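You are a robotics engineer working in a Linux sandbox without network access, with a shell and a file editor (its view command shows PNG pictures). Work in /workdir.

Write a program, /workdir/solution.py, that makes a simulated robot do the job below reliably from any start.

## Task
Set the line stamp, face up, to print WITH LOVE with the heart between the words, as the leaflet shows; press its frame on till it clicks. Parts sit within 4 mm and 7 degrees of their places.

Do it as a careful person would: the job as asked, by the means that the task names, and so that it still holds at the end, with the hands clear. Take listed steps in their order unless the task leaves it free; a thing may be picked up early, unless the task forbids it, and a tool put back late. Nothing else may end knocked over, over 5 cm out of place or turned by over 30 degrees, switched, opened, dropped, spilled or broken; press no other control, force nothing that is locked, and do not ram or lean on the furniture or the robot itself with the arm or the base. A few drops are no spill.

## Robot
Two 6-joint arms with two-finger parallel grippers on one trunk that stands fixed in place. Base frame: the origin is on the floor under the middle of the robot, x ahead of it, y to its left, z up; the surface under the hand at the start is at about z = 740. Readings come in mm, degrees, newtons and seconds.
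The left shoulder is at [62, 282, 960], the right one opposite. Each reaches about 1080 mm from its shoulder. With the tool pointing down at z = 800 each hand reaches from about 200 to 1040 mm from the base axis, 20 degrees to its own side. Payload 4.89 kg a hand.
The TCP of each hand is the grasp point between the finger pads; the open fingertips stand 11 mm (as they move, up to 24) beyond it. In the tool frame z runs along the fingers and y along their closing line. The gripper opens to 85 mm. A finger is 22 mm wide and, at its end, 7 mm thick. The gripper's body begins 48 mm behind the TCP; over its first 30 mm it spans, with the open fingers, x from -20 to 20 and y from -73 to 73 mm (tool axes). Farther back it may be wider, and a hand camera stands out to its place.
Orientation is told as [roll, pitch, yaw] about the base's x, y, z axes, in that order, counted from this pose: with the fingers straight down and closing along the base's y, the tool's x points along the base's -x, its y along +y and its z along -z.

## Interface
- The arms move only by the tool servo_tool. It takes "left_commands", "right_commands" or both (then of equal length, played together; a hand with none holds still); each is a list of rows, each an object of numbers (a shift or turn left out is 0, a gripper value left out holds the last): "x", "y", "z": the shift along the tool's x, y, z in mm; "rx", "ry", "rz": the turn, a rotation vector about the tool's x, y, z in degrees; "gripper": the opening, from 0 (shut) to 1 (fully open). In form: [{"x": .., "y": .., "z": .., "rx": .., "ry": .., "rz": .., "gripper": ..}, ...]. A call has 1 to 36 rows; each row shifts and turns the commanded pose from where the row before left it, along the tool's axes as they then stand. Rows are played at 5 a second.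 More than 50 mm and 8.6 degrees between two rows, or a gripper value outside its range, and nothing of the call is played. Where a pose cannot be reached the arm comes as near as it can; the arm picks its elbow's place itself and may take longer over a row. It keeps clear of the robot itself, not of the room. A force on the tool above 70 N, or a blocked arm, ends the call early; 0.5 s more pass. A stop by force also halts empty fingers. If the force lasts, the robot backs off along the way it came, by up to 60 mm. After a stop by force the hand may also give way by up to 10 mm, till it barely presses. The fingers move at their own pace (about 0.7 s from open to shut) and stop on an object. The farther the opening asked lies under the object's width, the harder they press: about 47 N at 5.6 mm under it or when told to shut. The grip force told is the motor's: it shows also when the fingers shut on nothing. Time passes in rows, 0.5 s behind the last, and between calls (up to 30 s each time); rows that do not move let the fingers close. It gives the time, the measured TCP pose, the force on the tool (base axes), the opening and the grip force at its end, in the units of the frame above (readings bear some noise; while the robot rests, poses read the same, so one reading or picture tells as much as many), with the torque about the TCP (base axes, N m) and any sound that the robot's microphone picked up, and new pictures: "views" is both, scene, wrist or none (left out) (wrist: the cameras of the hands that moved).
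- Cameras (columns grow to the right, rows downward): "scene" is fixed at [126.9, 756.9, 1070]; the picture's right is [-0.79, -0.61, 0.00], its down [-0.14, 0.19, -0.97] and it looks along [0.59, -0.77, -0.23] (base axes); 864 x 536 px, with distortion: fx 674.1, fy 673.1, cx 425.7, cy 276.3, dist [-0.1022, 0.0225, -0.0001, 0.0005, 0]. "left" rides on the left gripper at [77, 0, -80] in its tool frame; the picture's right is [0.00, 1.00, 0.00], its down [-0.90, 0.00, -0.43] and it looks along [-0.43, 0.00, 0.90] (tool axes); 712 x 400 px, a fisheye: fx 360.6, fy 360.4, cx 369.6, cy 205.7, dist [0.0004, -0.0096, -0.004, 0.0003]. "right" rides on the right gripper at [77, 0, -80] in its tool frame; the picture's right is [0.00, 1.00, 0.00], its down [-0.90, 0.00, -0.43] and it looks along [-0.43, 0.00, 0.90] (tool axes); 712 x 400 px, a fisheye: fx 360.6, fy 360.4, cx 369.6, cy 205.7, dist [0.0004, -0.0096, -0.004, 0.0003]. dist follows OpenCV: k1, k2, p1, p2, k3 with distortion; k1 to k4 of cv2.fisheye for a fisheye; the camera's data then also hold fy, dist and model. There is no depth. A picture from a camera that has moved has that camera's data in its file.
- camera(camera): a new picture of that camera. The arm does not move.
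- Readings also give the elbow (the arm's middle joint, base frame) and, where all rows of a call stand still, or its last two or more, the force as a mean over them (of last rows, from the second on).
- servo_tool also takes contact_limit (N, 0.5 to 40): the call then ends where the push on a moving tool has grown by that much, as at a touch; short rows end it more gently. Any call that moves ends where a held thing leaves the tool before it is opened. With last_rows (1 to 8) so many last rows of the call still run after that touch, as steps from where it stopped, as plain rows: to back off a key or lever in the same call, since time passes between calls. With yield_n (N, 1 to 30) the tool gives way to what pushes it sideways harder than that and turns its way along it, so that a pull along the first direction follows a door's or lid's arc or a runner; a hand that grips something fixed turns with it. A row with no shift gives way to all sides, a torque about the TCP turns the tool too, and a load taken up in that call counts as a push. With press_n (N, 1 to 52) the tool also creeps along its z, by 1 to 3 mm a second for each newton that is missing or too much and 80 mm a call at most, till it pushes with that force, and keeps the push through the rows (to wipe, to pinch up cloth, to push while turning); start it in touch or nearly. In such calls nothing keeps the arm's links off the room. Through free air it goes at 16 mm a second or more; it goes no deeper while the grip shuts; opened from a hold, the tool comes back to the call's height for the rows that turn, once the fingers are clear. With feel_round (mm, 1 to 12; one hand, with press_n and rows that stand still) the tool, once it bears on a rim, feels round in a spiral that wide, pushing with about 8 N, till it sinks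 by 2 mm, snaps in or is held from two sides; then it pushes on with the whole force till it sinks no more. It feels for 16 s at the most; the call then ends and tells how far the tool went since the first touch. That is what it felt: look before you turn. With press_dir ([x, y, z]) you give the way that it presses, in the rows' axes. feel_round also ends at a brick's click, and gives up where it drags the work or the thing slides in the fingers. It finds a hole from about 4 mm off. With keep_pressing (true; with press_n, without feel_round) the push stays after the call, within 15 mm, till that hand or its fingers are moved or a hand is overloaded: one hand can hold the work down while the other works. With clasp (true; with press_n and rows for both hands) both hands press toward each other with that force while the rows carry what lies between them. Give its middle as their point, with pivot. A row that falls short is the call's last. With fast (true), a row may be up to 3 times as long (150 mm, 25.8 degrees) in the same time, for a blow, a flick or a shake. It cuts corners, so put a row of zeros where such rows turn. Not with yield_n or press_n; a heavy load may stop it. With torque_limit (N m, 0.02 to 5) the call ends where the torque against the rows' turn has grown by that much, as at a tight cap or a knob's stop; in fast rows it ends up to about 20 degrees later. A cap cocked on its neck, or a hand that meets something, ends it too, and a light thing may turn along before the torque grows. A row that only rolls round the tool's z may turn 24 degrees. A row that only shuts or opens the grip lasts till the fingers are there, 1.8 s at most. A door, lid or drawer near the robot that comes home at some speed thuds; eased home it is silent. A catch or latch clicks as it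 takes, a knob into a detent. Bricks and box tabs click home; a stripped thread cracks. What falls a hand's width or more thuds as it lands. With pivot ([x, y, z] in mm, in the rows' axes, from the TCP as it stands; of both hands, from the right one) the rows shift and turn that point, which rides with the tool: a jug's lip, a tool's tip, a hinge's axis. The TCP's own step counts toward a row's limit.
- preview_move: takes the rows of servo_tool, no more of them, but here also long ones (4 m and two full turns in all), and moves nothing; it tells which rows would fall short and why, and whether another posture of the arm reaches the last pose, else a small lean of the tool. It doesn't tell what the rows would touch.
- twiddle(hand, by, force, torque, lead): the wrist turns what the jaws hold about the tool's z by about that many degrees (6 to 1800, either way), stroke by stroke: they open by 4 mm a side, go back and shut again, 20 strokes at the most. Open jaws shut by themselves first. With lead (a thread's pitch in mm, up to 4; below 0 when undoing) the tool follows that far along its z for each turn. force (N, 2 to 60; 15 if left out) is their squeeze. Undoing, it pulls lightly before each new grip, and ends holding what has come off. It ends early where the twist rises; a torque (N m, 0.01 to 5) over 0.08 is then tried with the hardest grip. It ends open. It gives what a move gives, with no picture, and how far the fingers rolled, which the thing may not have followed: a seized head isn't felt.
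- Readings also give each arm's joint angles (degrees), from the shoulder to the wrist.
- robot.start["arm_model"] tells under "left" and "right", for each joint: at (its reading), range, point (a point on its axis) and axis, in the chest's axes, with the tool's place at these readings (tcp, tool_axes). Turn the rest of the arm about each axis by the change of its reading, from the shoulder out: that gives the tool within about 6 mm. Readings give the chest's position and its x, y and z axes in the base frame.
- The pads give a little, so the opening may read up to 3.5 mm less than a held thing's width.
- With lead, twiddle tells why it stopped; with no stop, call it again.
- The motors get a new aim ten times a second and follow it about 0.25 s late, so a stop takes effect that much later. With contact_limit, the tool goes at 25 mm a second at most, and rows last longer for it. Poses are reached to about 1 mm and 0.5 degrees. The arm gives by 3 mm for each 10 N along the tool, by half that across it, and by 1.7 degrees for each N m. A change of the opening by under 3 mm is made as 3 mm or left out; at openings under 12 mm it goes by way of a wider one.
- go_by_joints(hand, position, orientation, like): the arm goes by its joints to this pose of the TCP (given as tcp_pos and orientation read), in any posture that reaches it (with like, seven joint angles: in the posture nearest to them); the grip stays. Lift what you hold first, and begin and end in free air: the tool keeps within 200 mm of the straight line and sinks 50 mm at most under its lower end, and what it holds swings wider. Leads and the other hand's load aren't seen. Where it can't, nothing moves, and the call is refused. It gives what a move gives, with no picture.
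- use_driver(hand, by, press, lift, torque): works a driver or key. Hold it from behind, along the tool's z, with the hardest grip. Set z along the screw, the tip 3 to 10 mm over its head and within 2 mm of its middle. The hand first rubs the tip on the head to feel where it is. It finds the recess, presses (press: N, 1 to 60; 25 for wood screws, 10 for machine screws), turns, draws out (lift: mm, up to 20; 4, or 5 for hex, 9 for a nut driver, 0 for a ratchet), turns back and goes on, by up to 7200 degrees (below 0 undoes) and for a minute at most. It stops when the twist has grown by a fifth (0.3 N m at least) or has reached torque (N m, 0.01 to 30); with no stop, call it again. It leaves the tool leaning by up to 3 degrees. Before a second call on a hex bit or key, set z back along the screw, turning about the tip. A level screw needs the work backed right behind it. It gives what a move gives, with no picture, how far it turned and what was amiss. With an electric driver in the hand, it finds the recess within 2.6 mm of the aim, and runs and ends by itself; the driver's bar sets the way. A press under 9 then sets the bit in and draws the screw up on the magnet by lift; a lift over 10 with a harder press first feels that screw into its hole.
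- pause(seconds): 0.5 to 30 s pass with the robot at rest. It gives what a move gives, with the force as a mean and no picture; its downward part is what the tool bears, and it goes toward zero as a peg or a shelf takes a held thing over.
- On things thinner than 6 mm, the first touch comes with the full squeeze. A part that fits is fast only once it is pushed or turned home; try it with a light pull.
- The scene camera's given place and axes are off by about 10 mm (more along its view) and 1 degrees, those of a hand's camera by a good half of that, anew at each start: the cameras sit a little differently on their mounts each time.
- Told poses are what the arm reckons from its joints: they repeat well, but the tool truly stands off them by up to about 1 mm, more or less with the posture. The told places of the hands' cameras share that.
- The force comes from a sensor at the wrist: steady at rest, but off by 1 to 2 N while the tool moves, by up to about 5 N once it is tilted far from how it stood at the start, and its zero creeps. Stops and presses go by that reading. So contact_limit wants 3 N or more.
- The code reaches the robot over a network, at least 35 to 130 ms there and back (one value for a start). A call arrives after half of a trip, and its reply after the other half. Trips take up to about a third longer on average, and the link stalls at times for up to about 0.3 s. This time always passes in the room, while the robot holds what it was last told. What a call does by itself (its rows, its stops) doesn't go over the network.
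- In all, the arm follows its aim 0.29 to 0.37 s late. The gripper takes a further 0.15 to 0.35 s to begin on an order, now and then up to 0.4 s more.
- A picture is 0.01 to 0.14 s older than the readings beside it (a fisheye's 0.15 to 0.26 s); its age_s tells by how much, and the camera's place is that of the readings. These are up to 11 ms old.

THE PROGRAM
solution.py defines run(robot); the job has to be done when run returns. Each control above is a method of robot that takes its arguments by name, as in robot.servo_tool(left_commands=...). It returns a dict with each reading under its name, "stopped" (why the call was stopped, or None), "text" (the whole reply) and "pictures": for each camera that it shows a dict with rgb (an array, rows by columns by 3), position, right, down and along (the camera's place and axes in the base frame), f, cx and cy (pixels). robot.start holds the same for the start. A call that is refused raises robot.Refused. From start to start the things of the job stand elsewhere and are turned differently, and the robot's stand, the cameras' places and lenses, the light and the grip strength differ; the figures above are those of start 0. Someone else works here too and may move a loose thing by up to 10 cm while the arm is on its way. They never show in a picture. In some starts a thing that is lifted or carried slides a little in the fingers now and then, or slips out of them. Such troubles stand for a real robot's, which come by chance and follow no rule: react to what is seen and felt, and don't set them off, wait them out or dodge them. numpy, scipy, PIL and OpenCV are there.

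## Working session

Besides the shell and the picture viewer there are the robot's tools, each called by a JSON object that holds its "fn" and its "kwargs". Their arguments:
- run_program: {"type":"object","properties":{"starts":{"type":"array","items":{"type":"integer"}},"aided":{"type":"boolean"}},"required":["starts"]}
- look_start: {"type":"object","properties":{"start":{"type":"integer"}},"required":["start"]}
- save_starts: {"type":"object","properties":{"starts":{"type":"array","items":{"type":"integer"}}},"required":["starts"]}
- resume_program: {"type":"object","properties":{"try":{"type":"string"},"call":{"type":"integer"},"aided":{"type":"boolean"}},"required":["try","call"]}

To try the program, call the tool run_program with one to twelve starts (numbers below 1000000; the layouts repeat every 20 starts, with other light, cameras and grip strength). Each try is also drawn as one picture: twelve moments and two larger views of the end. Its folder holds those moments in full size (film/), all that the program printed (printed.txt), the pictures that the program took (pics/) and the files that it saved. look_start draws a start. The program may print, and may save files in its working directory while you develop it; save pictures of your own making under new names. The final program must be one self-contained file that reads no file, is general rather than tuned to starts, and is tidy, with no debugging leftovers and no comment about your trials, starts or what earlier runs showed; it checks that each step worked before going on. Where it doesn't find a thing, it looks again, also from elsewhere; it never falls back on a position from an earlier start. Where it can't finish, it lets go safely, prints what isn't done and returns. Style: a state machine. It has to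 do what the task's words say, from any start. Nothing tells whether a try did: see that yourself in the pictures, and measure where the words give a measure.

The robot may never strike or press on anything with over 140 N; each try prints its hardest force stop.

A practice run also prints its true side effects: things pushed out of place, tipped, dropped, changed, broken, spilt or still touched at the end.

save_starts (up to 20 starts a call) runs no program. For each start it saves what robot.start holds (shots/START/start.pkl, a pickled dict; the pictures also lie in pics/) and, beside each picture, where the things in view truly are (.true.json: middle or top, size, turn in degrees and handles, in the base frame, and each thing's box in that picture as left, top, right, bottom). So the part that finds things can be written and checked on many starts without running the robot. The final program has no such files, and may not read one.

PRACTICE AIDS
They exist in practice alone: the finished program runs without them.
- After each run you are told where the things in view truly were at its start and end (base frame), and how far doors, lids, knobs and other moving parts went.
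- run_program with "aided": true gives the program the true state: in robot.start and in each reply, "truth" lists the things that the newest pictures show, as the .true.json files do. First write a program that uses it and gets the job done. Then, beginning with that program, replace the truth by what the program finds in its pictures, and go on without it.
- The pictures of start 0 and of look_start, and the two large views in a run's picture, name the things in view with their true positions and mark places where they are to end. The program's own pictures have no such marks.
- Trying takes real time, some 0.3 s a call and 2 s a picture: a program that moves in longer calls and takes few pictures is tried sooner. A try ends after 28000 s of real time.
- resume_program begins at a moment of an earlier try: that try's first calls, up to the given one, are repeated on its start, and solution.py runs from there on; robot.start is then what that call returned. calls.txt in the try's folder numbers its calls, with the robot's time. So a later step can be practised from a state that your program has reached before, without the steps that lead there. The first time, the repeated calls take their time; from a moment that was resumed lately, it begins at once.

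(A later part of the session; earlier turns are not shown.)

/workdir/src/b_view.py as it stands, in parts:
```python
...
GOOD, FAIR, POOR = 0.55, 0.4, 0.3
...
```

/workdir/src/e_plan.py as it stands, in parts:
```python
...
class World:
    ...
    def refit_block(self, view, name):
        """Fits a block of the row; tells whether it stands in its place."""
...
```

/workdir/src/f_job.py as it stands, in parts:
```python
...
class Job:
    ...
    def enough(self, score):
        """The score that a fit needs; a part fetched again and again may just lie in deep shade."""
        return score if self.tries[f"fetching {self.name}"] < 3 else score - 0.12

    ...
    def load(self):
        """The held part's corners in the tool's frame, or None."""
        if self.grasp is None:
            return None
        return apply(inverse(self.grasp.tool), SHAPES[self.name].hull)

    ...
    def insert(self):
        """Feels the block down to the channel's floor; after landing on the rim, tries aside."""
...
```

```bash
cd /workdir; grep -v "   mv" /tmp/replay62/log.txt | head -90 | cut -c1-175; cat src/c_find.py
```

```text
SURVEY None t=0 cpu=0
   view 1 left
   view 2 left
   view 3 left
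   view 4 left
   view 5 right
   view 6 right
   view 7 right
   view 8 right
   fit mount 0.53/5054 [633.2 -65.5 740.  148.8   0. ] moved [-0.87  0.04 -0.02 -0.    0.   -1.22]
   fit frame 0.69/2811 [ 616.  -298.2  753.    58.8    0. ] moved [-1.33  0.97 -0.   -0.   -0.   -1.22]
   fit frame 0.75/2859 [ 613.4 -298.6  753.    58.9    0. ] moved [ 1.64 -0.05  0.   -0.    0.   -1.14]
   fit frame 0.75/2795 [ 613.5 -298.7  752.9   58.9    1.4] moved [-0.01 -0.18 -0.06 -1.38 -0.02  0.01]
   fit mount 0.62/5054 [630.  -66.5 740.  -31.2   0. ] moved [-0.54  0.86  0.02  0.    0.   -1.16]
IDENTIFY None t=27 cpu=16
   view 9 right
   read [('heart', 0.69, 0), ('heart', 0.45, 0), ('heart', 0.35, 0), ('V', 0.33, 0), ('V', 0.32, 9)] [569.1 391.6 739.7   4.9   0. ]
IDENTIFY None t=30 cpu=18
   view 10 right
   read [('W', 0.76, 0), ('heart', 0.5, 0), ('heart', 0.5, 8), ('heart', 0.49, 8), ('heart', 0.48, 0)] [687.4 229.5 745.7  -4.3   0. ]
IDENTIFY None t=33 cpu=19
   view 11 right
   read [('E', 0.83, 0), ('E', 0.73, 0), ('L', 0.62, 0), ('I', 0.59, 0), ('L', 0.59, 0)] [644.4 315.3 745.7 -90.1   0. ]
IDENTIFY None t=36 cpu=20
   view 12 right
   read [('L', 0.9, 0), ('L', 0.68, 0), ('E', 0.65, 0), ('T', 0.63, 0), ('I', 0.62, 0)] [625.6 270.2 745.7  79.3   0. ]
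IDENTIFY None t=39 cpu=22
   view 13 right
   read [('O', 0.81, 0), ('O', 0.81, 0), ('O', 0.62, 0), ('O', 0.62, 0), ('L', 0.57, 0)] [734.9  33.3 739.7 106.2   0. ]
IDENTIFY None t=42 cpu=23
   view 14 right
   read [] 
IDENTIFY None t=45 cpu=23
   view 15 right
   read [('T', 0.77, 0), ('T', 0.63, 0), ('L', 0.58, 10), ('I', 0.57, 9), ('I', 0.57, 9)] [729.6  77.9 739.7 -77.3   0. ]
IDENTIFY None t=48 cpu=25
   view 16 right
   read [('V', 0.78, 0), ('T', 0.45, 0), ('L', 0.44, 10), ('heart', 0.43, 0), ('L', 0.41, 0)] [636.8  50.8 739.7  23.1   0. ]
IDENTIFY None t=51 cpu=26
   view 17 right
   read [('I', 0.76, 0), ('I', 0.76, 0), ('L', 0.56, 0), ('L', 0.52, 0), ('E', 0.47, 0)] [563.2  39.1 739.7 115.4   0. ]
IDENTIFY None t=54 cpu=27
PUZZLE None t=54 cpu=27
   read [('H', 0.29, 163), ('H', 0.29, 163), ('H', 0.27, 156), ('H', 0.26, 157), ('H', 0.26, 157)] [ 537.   343.5  766.9 -179.1  162.7]
PUZZLE None t=54 cpu=41
IDENTIFY None t=54 cpu=41
   view 18 right
   read [] 
IDENTIFY None t=57 cpu=42
PUZZLE None t=57 cpu=42
   read [] 
PUZZLE None t=57 cpu=54
IDENTIFY None t=57 cpu=54
   view 19 right
   read [] 
IDENTIFY None t=60 cpu=55
PUZZLE None t=60 cpu=55
   read [('H', 0.17, 171), ('H', 0.16, 174)] [ 981.7 -299.2  771.8   93.4  170.8]
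PUZZLE None t=60 cpu=68
IDENTIFY None t=60 cpu=68
   view 20 right
   read [('heart', 0.23, 0), ('heart', 0.23, 0), ('O', 0.2, 16), ('heart', 0.2, 9), ('O', 0.18, 16)] [559.4 -35.7 763.7  58.5   0. ]
IDENTIFY None t=63 cpu=69
PUZZLE None t=63 cpu=69
   read [('H', 0.55, 95), ('H', 0.53, 180), ('H', 0.53, 180), ('H', 0.51, 141), ('H', 0.5, 142)] [567.2 -42.3 774.5  58.5  95.2]
   view 21 right
   read [('H', 0.29, 180), ('H', 0.29, 180), ('H', 0.27, 142), ('H', 0.26, 158), ('H', 0.26, 141)] [564.8 -29.5 787.8 -31.3 180. ]
PUZZLE None t=66 cpu=90
IDENTIFY None t=66 cpu=90
   view 22 right
   read [('L', 0.13, 0), ('L', 0.13, 0), ('heart', 0.12, 0), ('V', 0.11, 0), ('V', 0.11, 0)] [ 602.5  -58.8  763.7 -121.     0. ]
IDENTIFY None t=69 cpu=91
PUZZLE None t=69 cpu=91
   read [('H', 0.37, 139), ('H', 0.35, 138), ('H', 0.34, 139), ('H', 0.31, 138), ('H', 0.26, 159)] [599.9 -55.2 776.7  58.5 138.5]
   DIVERGED [575.4 -34.2 836.4 152.2 149.8] [613.8 -76.7 832.5 -27.8 150. ] /090_right.png
   view 23 right
   read [('H', 0.24, 169), ('H', 0.21, 170), ('H', 0.12, 78), ('H', 0.12, 78), ('H', 0.11, 90)] [606.6 -54.4 774.5 -31.6 168.6]
PUZZLE None t=72 cpu=107
IDENTIFY None t=72 cpu=107
   view 24 right
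   read [('L', 0.13, 0), ('L', 0.12, 0), ('V', 0.12, 0), ('heart', 0.12, 0), ('heart', 0.11, 0)] [ 654.   -90.4  763.7 -121.6    0. ]
IDENTIFY None t=75 cpu=108
PUZZLE None t=75 cpu=108
   read [('H', 0.37, 141), ('H', 0.35, 142), ('H', 0.31, 81), ('H', 0.29, 81), ('H', 0.24, 154)] [646.2 -83.5 777.3  58.7 141.4]
   DIVERGED [ 680.2 -110.2  842.   -29.6  164.7] [ 659.7 -104.8  832.7  -27.8  150. ] /098_right.png
   view 25 right
   read [('H', 0.34, 82), ('H', 0.3, 82), ('H', 0.14, 91), ('H', 0.14, 139), ('H', 0.14, 90)] [656.7 -96.  772.  -39.3  81.7]
PUZZLE None t=78 cpu=129
IDENTIFY None t=78 cpu=129
   view 26 right


# -------------------------------------------------------------- the bench's map

CELL = 2.5
MAP_X, MAP_Y = np.arange(350, 1150, CELL), np.arange(-680, 680, CELL)


def ground(height):
    return np.dstack(np.meshgrid(MAP_X, MAP_Y, [height]))


def mat_colour(views):
    """The logarithm of the mat's colour, as the camera of these views shows it."""
    x, y = np.meshgrid(np.arange(560, 780, 5), np.arange(-380, 380, 5))
    points = np.c_[x.ravel(), y.ravel(), np.full(x.size, TABLE)]
    colours = np.log(8 + np.vstack([
        view.sample(view.project(points[None]))[0][view.shows(points)] for view in views]))
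    greenness = colours @ GREEN
    return np.median(colours[abs(greenness - np.percentile(greenness, 70)) < 0.04], axis=0)


def top_view(views, height, others=()):
    """The views' colours on a level plane, as logarithms over the mat's colour; 0 if unseen."""
    points = ground(height)
    total, weight = np.zeros(points.shape), np.zeros(points.shape[:2])
    coarse = points[::3, ::3]
    for view in views:
        shown = view.shows(coarse.reshape(-1, 3), others).reshape(coarse.shape[:2])
        shown = cv2.erode(np.float32(shown), np.ones((3, 3)))
        shown = cv2.resize(cv2.blur(shown, (3, 3)) * shown, weight.shape[::-1])
        trust = shown * ((view.eye[2] - height) / norm(points - view.eye)) ** 6
        colours = np.log(view.sample(view.project(points)) + 8) - view.hand.mat_colour
        total += colours * trust[..., None]
        weight += trust
    return total / (weight[..., None] + 1e-4)


def ramp(values, low, high):
    return np.float32(np.clip((values - low) / (high - low), 0, 1))


def covers(pose, size, points):
    """Which points lie over a level rectangle."""
    return (abs(apply(inverse(pose), points)[..., :2]) < np.asarray(size) / 2).all(-1)


def find_rectangle(feature, size, yaws, least, band=12.0, near_half=False):
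    """The pose of the rectangle at whose edge the feature falls off most, or None."""
    reach = int((norm(size) / 2 + 2 * band) / CELL)
    ticks = np.arange(-reach, reach + 1) * CELL
    grid = np.dstack(np.meshgrid(ticks, ticks, [0.0]))
    best, pose = least, None
    for yaw in yaws:
        local = apply(turn(z=-yaw), grid)[..., :2]
        outside = (abs(local) - np.asarray(size) / 2).max(-1)
        used = (abs(outside) < band) & (local[..., 0] < (0 if near_half else np.inf))
        inner, outer = used & (outside < 0), used & (outside >= 0)
        kernel = np.float32(inner / inner.sum() - outer / outer.sum())
        scores = cv2.filter2D(feature, -1, kernel, borderType=cv2.BORDER_CONSTANT)
        _, score, _, (column, row) = cv2.minMaxLoc(scores)
        if score > best:
            best, pose = score, level((MAP_X[column], MAP_Y[row], TABLE), yaw)
    return pose


def find_spots(colours, where):
    """Places of small warm patches, the clearest first."""
    warmth = np.where(where, ramp(colours @ WOOD, -0.2, 0.8), 0.2)
    fine, wide = (cv2.GaussianBlur(warmth, (0, 0), radius / CELL) for radius in (6, 16))
    standing_out = (fine - wide) * where
    peaks = (standing_out == cv2.dilate(standing_out, np.ones((11, 11)))) & (standing_out > 0.07)
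    return ground(TABLE + 15)[peaks][np.argsort(-standing_out[peaks])]


class Bench:
    """The furniture of the job, as poses; what is not found stays None."""

    def __init__(self, views):
        self.leaflet = self.board = self.rest = None
        colours = top_view(views, TABLE)
        green = ramp(colours @ GREEN, -0.13, -0.05) * (colours != 0).any(2)
        self.mat = find_rectangle(green, MAT, range(-6, 7), 0.4, 25, near_half=True)
        if self.mat is None:
            return
        paper = (1 - green) * self.on_mat() * ramp(colours @ BRIGHT, -0.5, -0.2)
        strip = find_rectangle(paper, (80, LEAFLET_WIDTH), range(-20, 21), 0.3, 15, near_half=True)
        if strip is None:
            return
        self.leaflet = strip @ shift(x=-40)
        colours = top_view(views, TABLE + PLATE_HEIGHT, self.screens())
        grey = ramp(colours @ GREEN, -0.05, -0.13) * ramp(colours @ WOOD, 0.35, 0.2) * self.on_mat()
        self.board = find_rectangle(grey, BOARD, range(0, 90, 2), 0.5)
        if self.board is not None:
            grey *= ~covers(self.board, BOARD + 10, ground(TABLE))
            self.rest = find_rectangle(grey, REST, range(0, 180, 2), 0.4)

    def on_mat(self, margin=8.0):
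        return covers(self.mat, MAT - 2 * margin, ground(TABLE))

    def screens(self):
        """The leaflet on its stand and the wall behind the mat, with room to spare."""
        half = LEAFLET_WIDTH / 2 + 8
        sheet = [[-6, -half, -3], [60, half, LEAFLET_LENGTH + 8]]
        stand = [[[0, -half, 0], [200, half, 4]], [[100, -half, 0], [200, half, 190]]]
        wall = [[MAT[0] / 2 - 10, -2000, 0], [2000, 2000, 2000]]
        leaning = self.leaflet @ turn(y=LEAFLET_LEAN)
        return [(leaning, [sheet]), (self.leaflet, stand), (self.mat, [wall])]

    def bodies(self):
        """All that stays in place, and the space kept for the next tables' things."""
        neighbours = [[[-400, low, 0], [400, low + 600, 120]]
                      for low in (MAT[1] / 2 + 100, -MAT[1] / 2 - 700)]
        return self.screens() + [(self.mat, [box(MAT[0], 3000, -50, 0), *neighbours]),
                                 (self.board, [box(*BOARD, 0, PLATE_HEIGHT)]),
                                 (self.rest, [box(*REST, 0, PLATE_HEIGHT), *RAILS])]

    def height_at(self, point):
        plates = (self.board, BOARD), (self.rest, REST)
        return TABLE + PLATE_HEIGHT * any(covers(pose, size, point) for pose, size in plates)

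    def find_long_part(self, views, shape):
        """The rough pose of the mount or the frame, which may stand on its edge; or None."""
        length, depth = OUTSIDE
        for height, width in (18, depth), (8, depth), (30, depth), (30, 16):
            colours = top_view(views, TABLE + height, self.screens())
            feature = ramp(colours @ shape.tint, 0.15, 0.45) * self.on_mat()
            pose = find_rectangle(feature, (length, width), range(0, 180, 3), 0.4)
            if pose is not None:
                return pose
        return None

    def find_blocks(self, views, mount):
        """Places that may hold a block."""
        fat_mount = mount, [box(*(OUTSIDE + 12), -10, RIM_HEIGHT + 4)]
        colours = top_view(views, TABLE + 15, self.screens() + [fat_mount])
        return find_spots(colours, self.on_mat(15))


def calibrate(views):
    """Finds how each camera truly sits on its hand; tells whether the views sufficed."""
    by_hand = [list(own) for _, own in itertools.groupby(views, lambda view: view.hand)]
    for own in by_hand:
        centre_camera(own)
        fit_camera(own, [], (4, 3, 2, 2))
        own[0].hand.mat_colour = mat_colour(own)
    bench, things = Bench(views), []
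    for shape in (MOUNT, FRAME):
        rough = bench.find_long_part(views, shape) if bench.rest is not None else None
        if rough is None:
            return False
        rough = raised(rough, RAIL_HEIGHT * covers(bench.rest, REST, rough[:3, 3]))
        found = best_fit(views, shape, abreast(rough), FLAT, others=bench.screens())
        things.append((shape, found.pose))
    for own in by_hand:
        fit_camera(own, things, (4, 3, 2, 2, 2))
    return True


# ------------------------------------------------------------- reading a block

Guess = namedtuple("Guess", "score name pose")

UPRIGHT = [np.eye(4)]
ON_SIDE = [turn(y=90), turn(y=-90)]
ON_FRONT = [turn(x=103.5), turn(x=-103.5)]
UPSIDE_DOWN = [turn(x=180)]
ON_A_FACE = UPRIGHT + ON_SIDE + ON_FRONT + UPSIDE_DOWN
ASLANT = [turn(y=tilt) @ turn(z=spin)
          for tilt, count in zip(range(20, 180, 20), (8, 12, 16, 16, 16, 16, 12, 8))
          for spin in np.arange(count) * 360 / count]
DIRECTIONS, STRIDE = 16, 2


def resting(shape, attitude, place):
    """The pose with this attitude whose middle is over `place` and lowest corner as high."""
    middle = apply(attitude, shape.middle)
    lowest = apply(attitude, shape.hull)[:, 2].min()
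    return shift(*(place - np.r_[middle[:2], lowest])) @ attitude


def edge_marks(view, shape, pose, hiding=()):
    """A shape's visible edges: their kinds, the rows and columns of their cells, their weights.

    A kind is a direction, counted on by DIRECTIONS for the outline of a glyph.
    """
    _, pixels, normals, weights, glyph = visible_edges(view, shape, pose, hiding)
    directions = np.round(heading(normals.T) * DIRECTIONS / 360) % DIRECTIONS
    columns, rows = np.int32(np.round(pixels.T / STRIDE))
    return np.int32(directions + DIRECTIONS * glyph), rows, columns, weights


def new_edges(view, known):
    """For each kind of edge, how well each cell shows one that no known thing explains."""
    colours = np.log(view.image + 15)
    dx, dy = (cv2.Sobel(colours, -1, *order) / 8 for order in ((1, 0), (0, 1)))
    steep = np.sqrt((dx ** 2 + dy ** 2).mean(2)) + 1e-6
    clear = ramp(steep, EDGE_FLOOR, EDGE_CLEAR) * ramp(steep / cv2.blur(steep, (7, 7)), 0.8, 1.3)
    plain, glyph = [], []
    for angle in np.arange(DIRECTIONS) * 2 * np.pi / DIRECTIONS:
        across = np.float32(dx * np.cos(angle) + dy * np.sin(angle))
        plain.append(clear * ((across ** 2).mean(2) / steep ** 2) ** 4)
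        glyph.append(plain[-1] * ramp(-across @ RED, 0.0, 0.06))
    maps = np.array([cv2.blur(m, (3, 3))[::STRIDE, ::STRIDE] for m in plain + glyph])

    explained = np.zeros((2, DIRECTIONS, *maps.shape[1:]), np.uint8)
    for shape, pose in known:
        hiding = [(where, other.boxes) for other, where in known if other is not shape]
        kinds, rows, columns, _ = edge_marks(view, shape, pose, hiding)
        for aside, flip in itertools.product((-1, 0, 1), (0, DIRECTIONS // 2)):
            explained[0, (kinds + aside + flip) % DIRECTIONS, rows, columns] = 1
            explained[kinds // DIRECTIONS, (kinds + aside) % DIRECTIONS, rows, columns] = 1
    pixels = STRIDE * np.indices(maps.shape[1:])[::-1].reshape(2, -1).T
    _, _, body = cast(view.eye, view.rays(pixels), [view.own_hand()])
    free = cv2.erode(np.float32(body < 0).reshape(maps.shape[1:]), np.ones((3, 3)))
    maps *= [free * (1 - 0.8 * cv2.dilate(m, np.ones((3, 3)))) for m in np.vstack(explained)]
    return np.array([cv2.GaussianBlur(cv2.dilate(m, np.ones((2, 2))), (0, 0), 0.7) for m in maps])


def guess_blocks(view, world, spot, reach, names, attitudes):
    """Rough poses of a block within `reach` of `spot`, by how well the view shows their edges."""
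    half = round(reach * view.focal[0] / norm(spot - view.eye) / STRIDE)
    maps = np.pad(new_edges(view, world.known(names)), ((0, 0), (half, half), (half, half)))
    windows = np.lib.stride_tricks.sliding_window_view(maps, (2 * half + 1,) * 2, (1, 2))
    guesses = []
    for name, attitude, yaw in itertools.product(names, attitudes, range(0, 360, 15)):
        pose = shift(*spot) @ turn(z=yaw) @ attitude @ shift(*-BLOCKS[name].middle)
        kinds, rows, columns, weights = edge_marks(view, BLOCKS[name], pose)
        shown = np.tensordot(np.float32(weights), windows[kinds, rows, columns], 1)
        _, score, _, offset = cv2.minMaxLoc(shown / (weights.sum() + 20))
        guesses.append((score, name, pose, view.project(spot) + STRIDE * (np.array(offset) - half)))
    for score, name, pose, pixel in sorted(guesses, key=lambda guess: -guess[0]):
        pose = shift(*(view.on_plane(pixel, spot[2]) - spot)) @ pose
        yield Guess(score, name, world.settled(name, pose, view.rays(pixel)))


def fit_block(views, world, name, pose, others):
    """A loose block's pose; where it rests flat on a face, exactly so."""
    shape = BLOCKS[name]
    free = fit(views, shape, pose, FREE, others=others)
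    middle = apply(free.pose, shape.middle)
    attitude = max(ON_A_FACE, key=lambda a: a[2, :3] @ free.pose[2, :3])
    yaw = heading((free.pose @ inverse(attitude))[:3, 0])
    heights = {world.height_at(middle + step) for step in 6 * np.r_[np.eye(3), -np.eye(3)]}
    poses = [resting(shape, turn(z=yaw) @ attitude, np.r_[middle[:2], z]) for z in heights]
    flats = [fit(views, shape, pose, FLAT, others=others)
             for pose in poses if near(pose, free.pose, 6, 8)]
    flat = max(flats, key=lambda found: found.score, default=free)
    return flat if flat.score > free.score - 0.15 else free


def stray_red(view, shape, pose, others):
    """The area of red on faces that would be plain wood if a block had this pose."""
    middle = apply(pose, shape.middle)
    pixels_per_mm = view.focal[0] / norm(middle - view.eye)
    pixels = view.project(middle) + pixels_per_mm * (np.indices((41, 41)).reshape(2, -1).T - 20)
    rays = view.rays(pixels)
    depth, _, body = cast(view.eye, rays, [(pose, shape.boxes), view.own_hand(), *others])
    hits = apply(inverse(pose), view.eye + rays * depth[:, None])
    plain = (body == 0) & (hits[:, 2] < NECK_HEIGHT - 1)
    colours = np.log(view.sample(pixels[None])[0] + 8) - view.hand.mat_colour
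    return ramp(colours @ RED, 0.55, 0.8) @ plain


def read_block(views, world, spot, reach, names, attitudes):
    """Names and poses that fit the block near `spot`, the best first."""
    results, others = [], world.parts(names)
    for view in views:
        tried = []
        for guess in guess_blocks(view, world, spot, reach, names, attitudes):
            if len(tried) == 8 or guess.score < 0.1:
                break
            if any(guess.name == old.name and near(guess.pose, old.pose, 20, 16) for old in tried):
                continue
            tried.append(guess)
            shape = BLOCKS[guess.name]
            pose = fit_block(views, world, guess.name, guess.pose, others).pose
            if near(pose, world.settled(guess.name, pose, -UP), 10, 1):
                scores = [fit([each], shape, pose, NUDGED, (2, 2), others).score
                          - stray_red(each, shape, pose, others) / 200 for each in views]
                results.append(Guess(np.mean(scores), guess.name, pose))
    return sorted(results, key=lambda guess: -guess.score)
```

```bash
cd /workdir; python - <<'E'
import cv2,numpy as np,pickle
ims=[]
for n in (1,14,18,19):
    d=pickle.load(open('/tmp/replay62/v%03d.pkl'%n,'rb')); im=cv2.imdecode(d['picture']['rgb'],1)[:,:,::-1].copy()
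    cv2.putText(im,str(n)+str(d['pose'][:3,3].round()),(5,20),0,0.7,(255,255,255),2); ims.append(im)
cv2.imwrite('w/a.png',np.vstack([np.hstack(ims[:2]),np.hstack(ims[2:])]))
E
grep -v "   mv" /tmp/replay62/log.txt | sed -n '90,150p' | cut -c1-175
```

```text
   view 26 right
   read [('heart', 0.22, 0), ('T', 0.21, 0), ('L', 0.2, 0), ('I', 0.2, 0), ('L', 0.19, 11)] [ 691.  -109.2  763.7 -121.2    0. ]
IDENTIFY None t=81 cpu=131
PUZZLE None t=81 cpu=131
   read [('H', 0.57, 131), ('H', 0.57, 131), ('H', 0.47, 84), ('H', 0.44, 158), ('H', 0.41, 158)] [ 677.7 -102.6  776.    58.6  131.1]
   DIVERGED [ 685.6 -113.7  845.8  -29.9  165. ] [ 692.5 -124.6  832.8  -27.8  150. ] /106_right.png
   view 27 right
   read [('H', 0.35, 80), ('H', 0.33, 80), ('H', 0.33, 121), ('H', 0.3, 121), ('H', 0.29, 121)] [ 691.3 -118.4  781.3  132.5   79.8]
PUZZLE None t=84 cpu=145
CHOOSE None t=84 cpu=145
SURVEY None t=84 cpu=145
   view 28 left
   view 29 left
   view 30 left
   view 31 left
   view 32 right
   view 33 right
   view 34 right
   view 35 right
   fit frame 0.76/2737 [ 613.4 -298.7  753.    58.9    0. ] moved [ 1.55 -0.11 -0.   -0.   -0.   -1.14]
   fit frame 0.76/2668 [ 613.5 -298.8  752.9   58.9    1.3] moved [ 0.   -0.17 -0.06 -1.3  -0.02  0.01]
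   fit mount 0.66/5138 [630.1 -66.6 740.  -31.2   0. ] moved [-0.35  0.83  0.02  0.    0.   -1.22]
IDENTIFY None t=110 cpu=150
   view 36 right
   read [('H', 0.8, 0), ('H', 0.79, 0), ('L', 0.57, 0), ('E', 0.53, 0), ('E', 0.52, 0)] [490.6 249.3 739.7  98.    0. ]
IDENTIFY None t=113 cpu=151
PUZZLE None t=113 cpu=151
CHOOSE None t=113 cpu=151
DEVISE None t=113 cpu=151
APPROACH W t=113 cpu=151
   view 37 right
   fit W 0.75/197 [688.3 229.2 745.7  -5.1   0. ] moved [ 0.87 -0.18 -0.   -0.    0.   -0.79]
PICK W t=116 cpu=151
INSPECT W t=121 cpu=151
   view 38 right
   fit W 0.70/129 [688.  228.7 788.6  -5.    0.2] moved [ 0.   -0.14  1.52 -0.    0.    0.  ]
CARRY W t=122 cpu=151
   view 39 right
   fit W 0.58/129 [682.6 -99.4 787.5 -31.5   0.3] moved [ 0.   -0.04  0.06 -0.    0.    0.  ]
   fit mount 0.66/315 [630.6 -65.8 740.  -31.3   0. ] moved [-0.03  0.9  -0.   -0.    0.   -0.12]
LOWER W t=125 cpu=151
   view 40 right
   fit W 0.56/129 [684.9 -98.4 770.4 -31.4   0.3] moved [ 0.    0.01 -0.01  0.    0.   -0.  ]
   fit mount 0.69/285 [630.5 -65.8 740.  -31.4   0. ] moved [-0.04  0.02 -0.    0.    0.   -0.04]
INSERT W t=129 cpu=151
SEAT W t=132 cpu=151
CHECK_BLOCK W t=137 cpu=151
   view 41 right
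   fit mount 0.68/373 [631.7 -66.4 740.  -31.4   0. ] moved [ 1.36  0.11 -0.   -0.   -0.   -0.05]
   fit W 0.62/181 [ 688.7 -101.   755.   -31.9    0. ] moved [ 0.04  0.2  -0.    0.   -0.   -0.48]
CHOOSE W t=139 cpu=152
DEVISE W t=139 cpu=152
APPROACH I t=139 cpu=152
   view 42 right
   fit I 0.59/146 [563.6  40.2 739.7 116.5   0. ] moved [ 0.88 -0.78 -0.   -0.   -0.    1.02]
PICK I t=142 cpu=152
INSPECT I t=147 cpu=152
   view 43 right
   fit I 0.75/95 [564.1  40.3 787.9 116.4   0.1] moved [ 0.    0.    0.45 -0.   -0.    0.  ]
CARRY I t=148 cpu=152
   view 44 right
```

View /workdir/w/a.png

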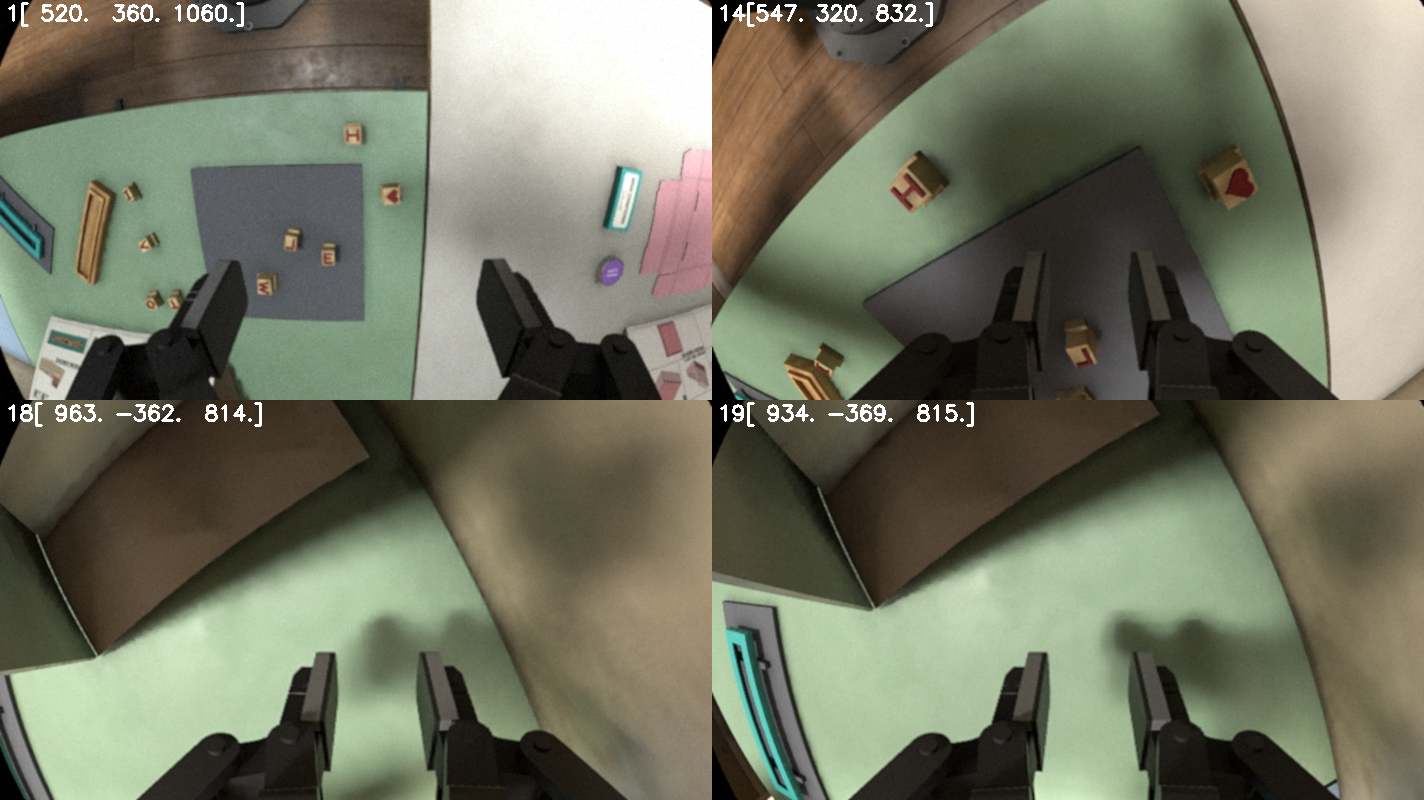

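```bash
cd /workdir; python - <<'E'
import glob,re,collections,numpy as np
S=collections.defaultdict(list)
for f in sorted(glob.glob('runs/03[0-9]_*/log.txt')+glob.glob('runs/040_*/log.txt'))+['/tmp/replay62/log.txt']:
    st=None
    for l in open(f):
        if l[0].isupper(): st=l.split()[0]; continue
        m=re.match(r'   fit (\w+) ([\d.]+)/(\d+)',l)
        if m:
            k=m[1] if m[1] in('mount','stamp','frame') else 'block'
            S[st,k].append((float(m[2]),int(m[3]),f.split('/')[-2],m[1]))
for k,v in sorted(S.items()):
    a=np.array([x[0] for x in v])
    print(k,len(a),'p1 %.2f p5 %.2f med %.2f'%tuple(np.percentile(a,[1,5,50])),[ (x[0],x[1],x[2][4:],x[3]) for x in sorted(v)[:4]] if k[0] in('CHECK_BLOCK','FINISH','PRESS','CHECK_ROW') else '')
print([ (x[0],x[1],x[2],x[3]) for x in sorted(S['CHECK_ROW','block']) if x[0]<0.45])
E
```

```text
('APPROACH', 'block') 388 p1 0.02 p5 0.33 med 0.69 
('APPROACH', 'frame') 49 p1 0.58 p5 0.63 med 0.78 
('CARRY', 'block') 416 p1 0.27 p5 0.34 med 0.56 
('CARRY', 'frame') 35 p1 0.64 p5 0.64 med 0.68 
('CARRY', 'mount') 307 p1 0.47 p5 0.51 med 0.63 
('CARRY', 'stamp') 34 p1 0.53 p5 0.54 med 0.61 
('CHECK_BLOCK', 'block') 306 p1 0.48 p5 0.50 med 0.63 [(0.45, 136, 'start36', 'L'), (0.46, 166, 'start36', 'O'), (0.48, 125, 'start28', 'heart'), (0.48, 125, 'start58', 'heart')]
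('CHECK_BLOCK', 'mount') 273 p1 0.48 p5 0.51 med 0.61 [(0.43, 347, 'start33', 'mount'), (0.45, 304, 'start59', 'mount'), (0.47, 429, 'start33', 'mount'), (0.49, 418, 'start36', 'mount')]
('CHECK_BLOCK', 'stamp') 33 p1 0.55 p5 0.57 med 0.66 [(0.55, 596, 'start36', 'stamp'), (0.55, 603, 'start56', 'stamp'), (0.58, 599, 'start40', 'stamp'), (0.59, 648, 'start44', 'stamp')]
('CHECK_ROW', 'block') 466 p1 0.00 p5 0.00 med 0.74 [(0.0, 0, 'start12', 'E'), (0.0, 0, 'start12', 'E'), (0.0, 0, 'start12', 'E'), (0.0, 0, 'start12', 'E')]
('CHECK_ROW', 'stamp') 74 p1 0.57 p5 0.62 med 0.66 [(0.55, 1266, 'start59', 'stamp'), (0.58, 1264, 'start39', 'stamp'), (0.6, 972, 'start44', 'stamp'), (0.61, 1345, 'start37', 'stamp')]
('FINISH', 'frame') 34 p1 0.70 p5 0.72 med 0.81 [(0.7, 168, 'start27', 'frame'), (0.71, 160, 'start39', 'frame'), (0.72, 140, 'start59', 'frame'), (0.72, 183, 'start46', 'frame')]
('FINISH', 'stamp') 34 p1 0.60 p5 0.63 med 0.73 [(0.6, 837, 'start12', 'stamp'), (0.61, 843, 'start58', 'stamp'), (0.64, 701, 'start42', 'stamp'), (0.64, 706, 'start37', 'stamp')]
('INSPECT', 'block') 402 p1 0.24 p5 0.41 med 0.67 
('INSPECT', 'frame') 47 p1 0.44 p5 0.58 med 0.67 
('LOWER', 'block') 461 p1 0.32 p5 0.37 med 0.51 
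('LOWER', 'frame') 34 p1 0.61 p5 0.65 med 0.69 
('LOWER', 'mount') 308 p1 0.43 p5 0.48 med 0.63 
('LOWER', 'stamp') 34 p1 0.53 p5 0.56 med 0.62 
('PRESS', 'frame') 34 p1 0.70 p5 0.73 med 0.79 [(0.68, 248, 'start46', 'frame'), (0.73, 208, 'start59', 'frame'), (0.73, 209, 'start39', 'frame'), (0.74, 206, 'start37', 'frame')]
('PRESS', 'stamp') 34 p1 0.66 p5 0.67 med 0.72 [(0.66, 707, 'start47', 'stamp'), (0.66, 718, 'start37', 'stamp'), (0.68, 681, 'start27', 'stamp'), (0.7, 647, 'start42', 'stamp')]
('SURVEY', 'frame') 229 p1 0.29 p5 0.59 med 0.76 
('SURVEY', 'mount') 118 p1 0.19 p5 0.43 med 0.64 
('SURVEY', 'stamp') 16 p1 0.59 p5 0.60 med 0.68 
('TURN_OVER', 'frame') 1 p1 0.72 p5 0.72 med 0.72 
[(0.0, 0, '030_start12', 'E'), (0.0, 0, '030_start12', 'E'), (0.0, 0, '030_start12', 'E'), (0.0, 0, '030_start12', 'E'), (0.0, 0, '030_start12', 'E'), (0.0, 0, '030_start12', 'E'), (0.0, 0, '030_start12', 'E'), (0.0, 0, '030_start12', 'E'), (0.0, 0, '030_start12', 'E'), (0.0, 0, '030_start12', 'E'), (0.0, 0, '030_start12', 'E'), (0.0, 0, '030_start12', 'E'), (0.0, 0, '030_start12', 'E'), (0.0, 0, '031_start26', 'E'), (0.0, 0, '034_start32', 'E'), (0.0, 0, '034_start34', 'E'), (0.0, 0, '034_start36', 'E'), (0.0, 0, '035_start39', 'E'), (0.0, 0, '035_start40', 'E'), (0.0, 0, '036_start46', 'E'), (0.0, 0, '040_start54', 'E'), (0.0, 0, '040_start54', 'E'), (0.0, 0, '040_start54', 'E'), (0.0, 0, '040_start56', 'E'), (0.0, 0, '040_start59', 'E')]
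```

```bash
cd /workdir; python - <<'E'
import sys; sys.path.insert(0,'w'); from ed import Ed
e=Ed('e_plan.py')
e('''    def refit_block(self, view, name):''','''    def refit_block(self, view, name, least=FAIR):''')
e('''        stands = found.score > FAIR and near''','''        stands = found.score > least and near''')
e=Ed('f_job.py')
e('''        if world.refit_block(view, self.name):''','''        if world.refit_block(view, self.name, self.enough(FAIR)):''')
E
diff <(cat w/bak8/[a-y]_*.py) <(cat src/[a-y]_*.py)
python - <<'E'
import glob,re,collections
for f in sorted(glob.glob('/workdir/runs/03[0-9]_*/log.txt')+glob.glob('/workdir/runs/040_*/log.txt')):
    C=collections.Counter()
    for l in open(f):
        if l[0].isupper(): p=l.split(); C[p[0],p[1]]+=1
    odd={f'{a}:{b}':n for (a,b),n in C.items() if (a in('PICK','INSERT','SEAT','CARRY','PRESS','FIT_FRAME','WITHDRAW','SEEK_MOUNT','CHECK_ROW') and n>2) or (a in ('CHECK_ROW','SEAT') and n>1) or (a=='APPROACH' and n>3)}
    if odd: print(f.split('/')[-2],odd)
E
```

```text
1188c1188
<     def refit_block(self, view, name):
---
>     def refit_block(self, view, name, least=FAIR):
1193c1193
<         stands = found.score > FAIR and near(found.pose, slot, 3.5, 5)
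---
>         stands = found.score > least and near(found.pose, slot, 3.5, 5)
1863c1863
<         if world.refit_block(view, self.name):
---
>         if world.refit_block(view, self.name, self.enough(FAIR)):
1869c1869,1872
<         """Reads the whole row; a block that two views miss is set again, with those after it."""
---
>         """Reads the row from over its middle, then looks straight at each block not made out.
> 
>         A block that two such views miss is set again, with those after it.
>         """
1871,1872c1874,1878
<         for _ in range(2):
<             view = self.look(apply(world.mount, SET_MOUNT.middle), distance=200.0, unlike=eye)
---
>         sought, looks = ORDER[len(ORDER) // 2], Counter()
>         while looks[sought] < 2:
>             looks[sought] += 1
>             target = apply(world.slot(sought), BLOCKS[sought].middle)
>             view = self.look(target, distance=200.0, unlike=eye)
1878c1884,1885
<         for self.name in reversed(ORDER[ORDER.index(unseen[0]):]):
---
>             sought = unseen[0]
>         for self.name in reversed(ORDER[ORDER.index(sought):]):
030_start12 {'CHECK_ROW:frame': 13, 'APPROACH:frame': 13, 'PICK:frame': 13}
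031_start27 {'APPROACH:L': 19, 'PICK:L': 3}
033_start27 {'APPROACH:L': 5, 'PICK:L': 5}
034_start32 {'APPROACH:T': 5, 'PICK:T': 4, 'APPROACH:L': 4, 'PICK:L': 4}
036_start43 {'PICK:V': 3, 'APPROACH:E': 4, 'PICK:E': 4, 'CARRY:E': 3}
038_start50 {'APPROACH:I': 5, 'PICK:I': 5}
040_start54 {'PICK:frame': 3, 'CHECK_ROW:frame': 2}
040_start58 {'PICK:E': 3}
```

```bash
cd /workdir; cat src/[a-y]_*.py > solution.py; python -m py_compile solution.py && awk 'length>100' solution.py | wc -l; mkdir -p w/bak9; cp src/*.py w/bak9/
```

```text
0
```

{"fn": "run_program", "kwargs": {"starts": [66]}}

```text
start 66: the program ran to its end; ended at 685 s after 402 calls; force stops 0; side effects: none; picture: runs/044_start66/film.png
truly, at the start (base frame, mm): stamp mount middle [612.0, -4.0, 752.0], turned 170.0 degrees; letter w type block middle [644.0, 279.0, 758.0], turned -62.0 degrees; letter i type block middle [534.0, 71.0, 752.0], turned 155.0 degrees; letter t type block middle [662.0, 133.0, 752.0], turned 33.0 degrees; letter h type block middle [756.0, 484.0, 752.0], turned 164.0 degrees; heart type block middle [877.0, 412.0, 752.0], turned -136.0 degrees; letter l type block middle [595.0, 279.0, 758.0], turned 90.0 degrees; letter o type block middle [489.0, 496.0, 752.0], turned 147.0 degrees; letter v type block middle [601.0, 490.0, 752.0], turned -94.0 degrees; letter e type block middle [604.0, 392.0, 758.0], turned 165.0 degrees; stamp frame middle [549.0, -219.0, 757.0], turned -89.0 degrees; frame rest middle [549.0, -219.0, 746.0], turned -89.0 degrees; line stamp leaflet middle [842.0, -14.0, 873.0], turned -92.0 degrees; type board middle [595.0, 347.0, 743.0], turned -90.0 degrees
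truly, at the end (base frame, mm): stamp mount middle [623.0, -6.0, 752.0], turned 170.0 degrees; letter w type block middle [688.0, -18.0, 767.0], turned -10.0 degrees; letter i type block middle [671.0, -15.0, 767.0], turned 170.0 degrees; letter t type block middle [657.0, -13.0, 767.0], turned -10.0 degrees; letter h type block middle [641.0, -10.0, 767.0], turned 170.0 degrees; heart type block middle [622.0, -6.0, 767.0], turned -10.0 degrees; letter l type block middle [605.0, -3.0, 767.0], turned -10.0 degrees; letter o type block middle [589.0, 0.0, 767.0], turned 170.0 degrees; letter v type block middle [571.0, 3.0, 767.0], turned -10.0 degrees; letter e type block middle [554.0, 6.0, 767.0], turned -10.0 degrees; stamp frame middle [623.0, -6.0, 763.0], turned -11.0 degrees; front panel middle [533.0, -658.0, 779.0], turned 90.0 degrees; end wall middle [625.0, -627.0, 783.0], turned -90.0 degrees; pen divider middle [625.0, -671.0, 779.0], turned -90.0 degrees; panel rack middle [588.0, -737.0, 746.0], turned -90.0 degrees; type board middle [595.0, 347.0, 743.0], turned -90.0 degrees
The stamp is set and its frame has clicked on.
```

{"fn": "run_program", "kwargs": {"starts": [70,71,72,73,74]}}

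```text
start 70: the program ran to its end; ended at 683 s after 405 calls; force stops 0; side effects: none; picture: runs/045_start70/film.png
truly, at the start (base frame, mm): stamp mount middle [719.0, -150.0, 752.0], turned 88.0 degrees; letter w type block middle [739.0, 249.0, 758.0], turned -160.0 degrees; letter i type block middle [859.0, 139.0, 752.0], turned -29.0 degrees; letter t type block middle [614.0, 8.0, 752.0], turned -126.0 degrees; letter h type block middle [807.0, 322.0, 749.0], turned 23.0 degrees; heart type block middle [797.0, -31.0, 752.0], turned 3.0 degrees; letter l type block middle [676.0, 226.0, 758.0], turned -29.0 degrees; letter o type block middle [597.0, -86.0, 752.0], turned 64.0 degrees; letter v type block middle [710.0, 51.0, 752.0], turned -88.0 degrees; letter e type block middle [649.0, 152.0, 758.0], turned -177.0 degrees; stamp frame middle [724.0, -409.0, 757.0], turned -101.0 degrees; frame rest middle [724.0, -409.0, 746.0], turned -101.0 degrees; type board middle [687.0, 205.0, 743.0], turned -85.0 degrees; line stamp leaflet middle [928.0, -110.0, 873.0], turned -89.0 degrees
truly, at the end (base frame, mm): stamp mount middle [721.0, -142.0, 752.0], turned 88.0 degrees; letter w type block middle [724.0, -76.0, 767.0], turned 88.0 degrees; letter i type block middle [723.0, -93.0, 767.0], turned 88.0 degrees; letter t type block middle [723.0, -107.0, 767.0], turned 88.0 degrees; letter h type block middle [722.0, -124.0, 767.0], turned -92.0 degrees; heart type block middle [721.0, -143.0, 767.0], turned 88.0 degrees; letter l type block middle [720.0, -160.0, 767.0], turned 88.0 degrees; letter o type block middle [720.0, -176.0, 767.0], turned -92.0 degrees; letter v type block middle [719.0, -194.0, 767.0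], turned 88.0 degrees; letter e type block middle [718.0, -211.0, 767.0], turned 88.0 degrees; stamp frame middle [721.0, -142.0, 763.0], turned -92.0 degrees; front panel middle [633.0, -808.0, 779.0], turned 90.0 degrees; end wall middle [725.0, -777.0, 783.0], turned -90.0 degrees; pen divider middle [725.0, -821.0, 779.0], turned -90.0 degrees; frame rest middle [724.0, -409.0, 746.0], turned -101.0 degrees
The stamp is set and its frame has clicked on.

start 71: the program ran to its end; ended at 558 s after 342 calls; force stops 0; side effects: none; picture: runs/045_start71/film.png
truly, at the start (base frame, mm): stamp mount middle [604.0, -48.0, 752.0], turned 123.0 degrees; letter w type block middle [646.0, 235.0, 758.0], turned -115.0 degrees; letter i type block middle [786.0, 197.0, 752.0], turned 114.0 degrees; letter t type block middle [440.0, 27.0, 752.0], turned -51.0 degrees; letter h type block middle [563.0, 388.0, 752.0], turned 53.0 degrees; heart type block middle [499.0, -109.0, 752.0], turned 149.0 degrees; letter l type block middle [543.0, 233.0, 758.0], turned 73.0 degrees; letter o type block middle [512.0, 92.0, 752.0], turned 127.0 degrees; letter v type block middle [824.0, 242.0, 752.0], turned -116.0 degrees; letter e type block middle [611.0, 298.0, 758.0], turned 124.0 degrees; stamp frame middle [562.0, -378.0, 757.0], turned -94.0 degrees; type board middle [595.0, 247.0, 743.0], turned -90.0 degrees; frame rest middle [562.0, -378.0, 746.0], turned -94.0 degrees; line stamp leaflet middle [812.0, -96.0, 873.0], turned -90.0 degrees
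truly, at the end (base frame, mm): stamp mount middle [611.0, -55.0, 752.0], turned 123.0 degrees; letter w type block middle [647.0, -111.0, 767.0], turned -57.0 degrees; letter i type block middle [638.0, -97.0, 767.0], turned 123.0 degrees; letter t type block middle [630.0, -85.0, 767.0], turned -57.0 degrees; letter h type block middle [621.0, -71.0, 767.0], turned -57.0 degrees; heart type block middle [611.0, -55.0, 767.0], turned -57.0 degrees; letter l type block middle [602.0, -41.0, 767.0], turned -57.0 degrees; letter o type block middle [592.0, -27.0, 767.0], turned -57.0 degrees; letter v type block middle [583.0, -12.0, 767.0], turned -57.0 degrees; letter e type block middle [574.0, 3.0, 767.0], turned -57.0 degrees; stamp frame middle [611.0, -55.0, 763.0], turned -57.0 degrees; front panel middle [533.0, -758.0, 779.0], turned 90.0 degrees; end wall middle [625.0, -727.0, 783.0], turned -90.0 degrees; pen divider middle [625.0, -771.0, 779.0], turned -90.0 degrees; frame rest middle [562.0, -378.0, 746.0], turned -94.0 degrees; panel rack middle [588.0, -837.0, 746.0], turned -90.0 degrees
The stamp is set and its frame has clicked on.

start 72: the program ran to its end; ended at 598 s after 391 calls; force stops 0; side effects: none; picture: runs/045_start72/film.png
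truly, at the start (base frame, mm): stamp mount middle [743.0, -31.0, 752.0], turned -179.0 degrees; letter w type block middle [756.0, 231.0, 758.0], turned -54.0 degrees; letter i type block middle [730.0, 31.0, 752.0], turned -61.0 degrees; letter t type block middle [773.0, 64.0, 752.0], turned 172.0 degrees; letter h type block middle [599.0, 318.0, 752.0], turned 129.0 degrees; heart type block middle [688.0, 46.0, 752.0], turned 9.0 degrees; letter l type block middle [802.0, 178.0, 758.0], turned 144.0 degrees; letter o type block middle [594.0, 208.0, 752.0], turned -79.0 degrees; letter v type block middle [588.0, 267.0, 752.0], turned -149.0 degrees; letter e type block middle [738.0, 287.0, 758.0], turned 19.0 degrees; stamp frame middle [695.0, -349.0, 757.0], turned -58.0 degrees; frame rest middle [695.0, -349.0, 746.0], turned -58.0 degrees; type board middle [745.0, 247.0, 743.0], turned -90.0 degrees
truly, at the end (base frame, mm): stamp mount middle [753.0, -31.0, 752.0], turned -179.0 degrees; letter w type block middle [820.0, -30.0, 767.0], turned 1.0 degrees; letter i type block middle [803.0, -30.0, 767.0], turned 1.0 degrees; letter t type block middle [789.0, -31.0, 767.0], turned 1.0 degrees; letter h type block middle [772.0, -31.0, 767.0], turned -179.0 degrees; heart type block middle [753.0, -31.0, 767.0], turned 1.0 degrees; letter l type block middle [736.0, -31.0, 767.0], turned 1.0 degrees; letter o type block middle [719.0, -32.0, 767.0], turned 1.0 degrees; letter v type block middle [701.0, -32.0, 767.0], turned 1.0 degrees; letter e type block middle [684.0, -33.0, 767.0], turned 1.0 degrees; stamp frame middle [753.0, -31.0, 763.0], turned 1.0 degrees; front panel middle [683.0, -758.0, 779.0], turned 90.0 degrees
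The stamp is set and its frame has clicked on.

start 73: the program ran to its end; ended at 700 s after 428 calls; force stops 0; side effects: none; picture: runs/045_start73/film.png
truly, at the start (base frame, mm): stamp mount middle [703.0, -208.0, 752.0], turned 24.0 degrees; letter w type block middle [712.0, 164.0, 758.0], turned 35.0 degrees; letter i type block middle [850.0, 219.0, 752.0], turned 54.0 degrees; letter t type block middle [799.0, 267.0, 756.0], turned 15.0 degrees; letter h type block middle [727.0, -8.0, 752.0], turned 68.0 degrees; heart type block middle [607.0, 167.0, 758.0], turned -122.0 degrees; letter l type block middle [711.0, 97.0, 758.0], turned 11.0 degrees; letter o type block middle [543.0, -99.0, 752.0], turned -3.0 degrees; letter v type block middle [919.0, 139.0, 752.0], turned 104.0 degrees; letter e type block middle [695.0, 215.0, 758.0], turned -90.0 degrees; stamp frame middle [735.0, -427.0, 757.0], turned -60.0 degrees; type board middle [695.0, 147.0, 743.0], turned -90.0 degrees; frame rest middle [735.0, -427.0, 746.0], turned -60.0 degrees
truly, at the end (base frame, mm): stamp mount middle [711.0, -207.0, 752.0], turned 24.0 degrees; letter w type block middle [772.0, -180.0, 767.0], turned 24.0 degrees; letter i type block middle [756.0, -187.0, 767.0], turned 24.0 degrees; letter t type block middle [743.0, -192.0, 767.0], turned 24.0 degrees; letter h type block middle [728.0, -199.0, 767.0], turned 24.0 degrees; heart type block middle [710.0, -207.0, 767.0], turned 24.0 degrees; letter l type block middle [695.0, -214.0, 767.0], turned 24.0 degrees; letter o type block middle [680.0, -221.0, 767.0], turned 24.0 degrees; letter v type block middle [663.0, -228.0, 767.0], turned 24.0 degrees; letter e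 type block middle [648.0, -235.0, 767.0], turned 24.0 degrees; stamp frame middle [711.0, -207.0, 763.0], turned 24.0 degrees; front panel middle [633.0, -858.0, 779.0], turned 90.0 degrees; end wall middle [725.0, -827.0, 783.0], turned -90.0 degrees; frame rest middle [735.0, -427.0, 746.0], turned -60.0 degrees
The stamp is set and its frame has clicked on.

start 74: the program ran to its end; ended at 621 s after 407 calls; force stops 0; side effects: none; picture: runs/045_start74/film.png
truly, at the start (base frame, mm): stamp mount middle [677.0, -33.0, 752.0], turned -19.0 degrees; letter w type block middle [669.0, 238.0, 758.0], turned -54.0 degrees; letter i type block middle [773.0, 210.0, 746.0], turned -15.0 degrees; letter t type block middle [869.0, 304.0, 752.0], turned -152.0 degrees; letter h type block middle [865.0, 348.0, 752.0], turned -112.0 degrees; heart type block middle [596.0, -210.0, 752.0], turned 136.0 degrees; letter l type block middle [645.0, 179.0, 758.0], turned 90.0 degrees; letter o type block middle [548.0, 5.0, 752.0], turned -127.0 degrees; letter v type block middle [754.0, 66.0, 752.0], turned -83.0 degrees; letter e type block middle [627.0, 281.0, 758.0], turned -61.0 degrees; stamp frame middle [686.0, -368.0, 757.0], turned -92.0 degrees; type board middle [645.0, 247.0, 743.0], turned -90.0 degrees; frame rest middle [686.0, -368.0, 746.0], turned -92.0 degrees; line stamp leaflet middle [902.0, -50.0, 873.0], turned -90.0 degrees
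truly, at the end (base frame, mm): stamp mount middle [670.0, -103.0, 752.0], turned -20.0 degrees; letter w type block middle [733.0, -125.0, 767.0], turned -20.0 degrees; letter i type block middle [717.0, -119.0, 767.0], turned -20.0 degrees; letter t type block middle [704.0, -114.0, 767.0], turned -20.0 degrees; letter h type block middle [688.0, -109.0, 767.0], turned 160.0 degrees; heart type block middle [670.0, -102.0, 767.0], turned -20.0 degrees; letter l type block middle [654.0, -97.0, 767.0], turned -20.0 degrees; letter o type block middle [638.0, -91.0, 767.0], turned 160.0 degrees; letter v type block middle [621.0, -85.0, 767.0], turned -20.0 degrees; letter e type block middle [606.0, -79.0, 767.0], turned -20.0 degrees; stamp frame middle [670.0, -103.0, 763.0], turned -20.0 degrees; front panel middle [583.0, -758.0, 779.0], turned 90.0 degrees; end wall middle [675.0, -727.0, 783.0], turned -90.0 degrees; pen divider middle [675.0, -771.0, 779.0], turned -90.0 degrees; panel rack middle [638.0, -837.0, 746.0], turned -90.0 degrees; frame rest middle [686.0, -368.0, 746.0], turned -92.0 degrees
The stamp is set and its frame has clicked on.
```

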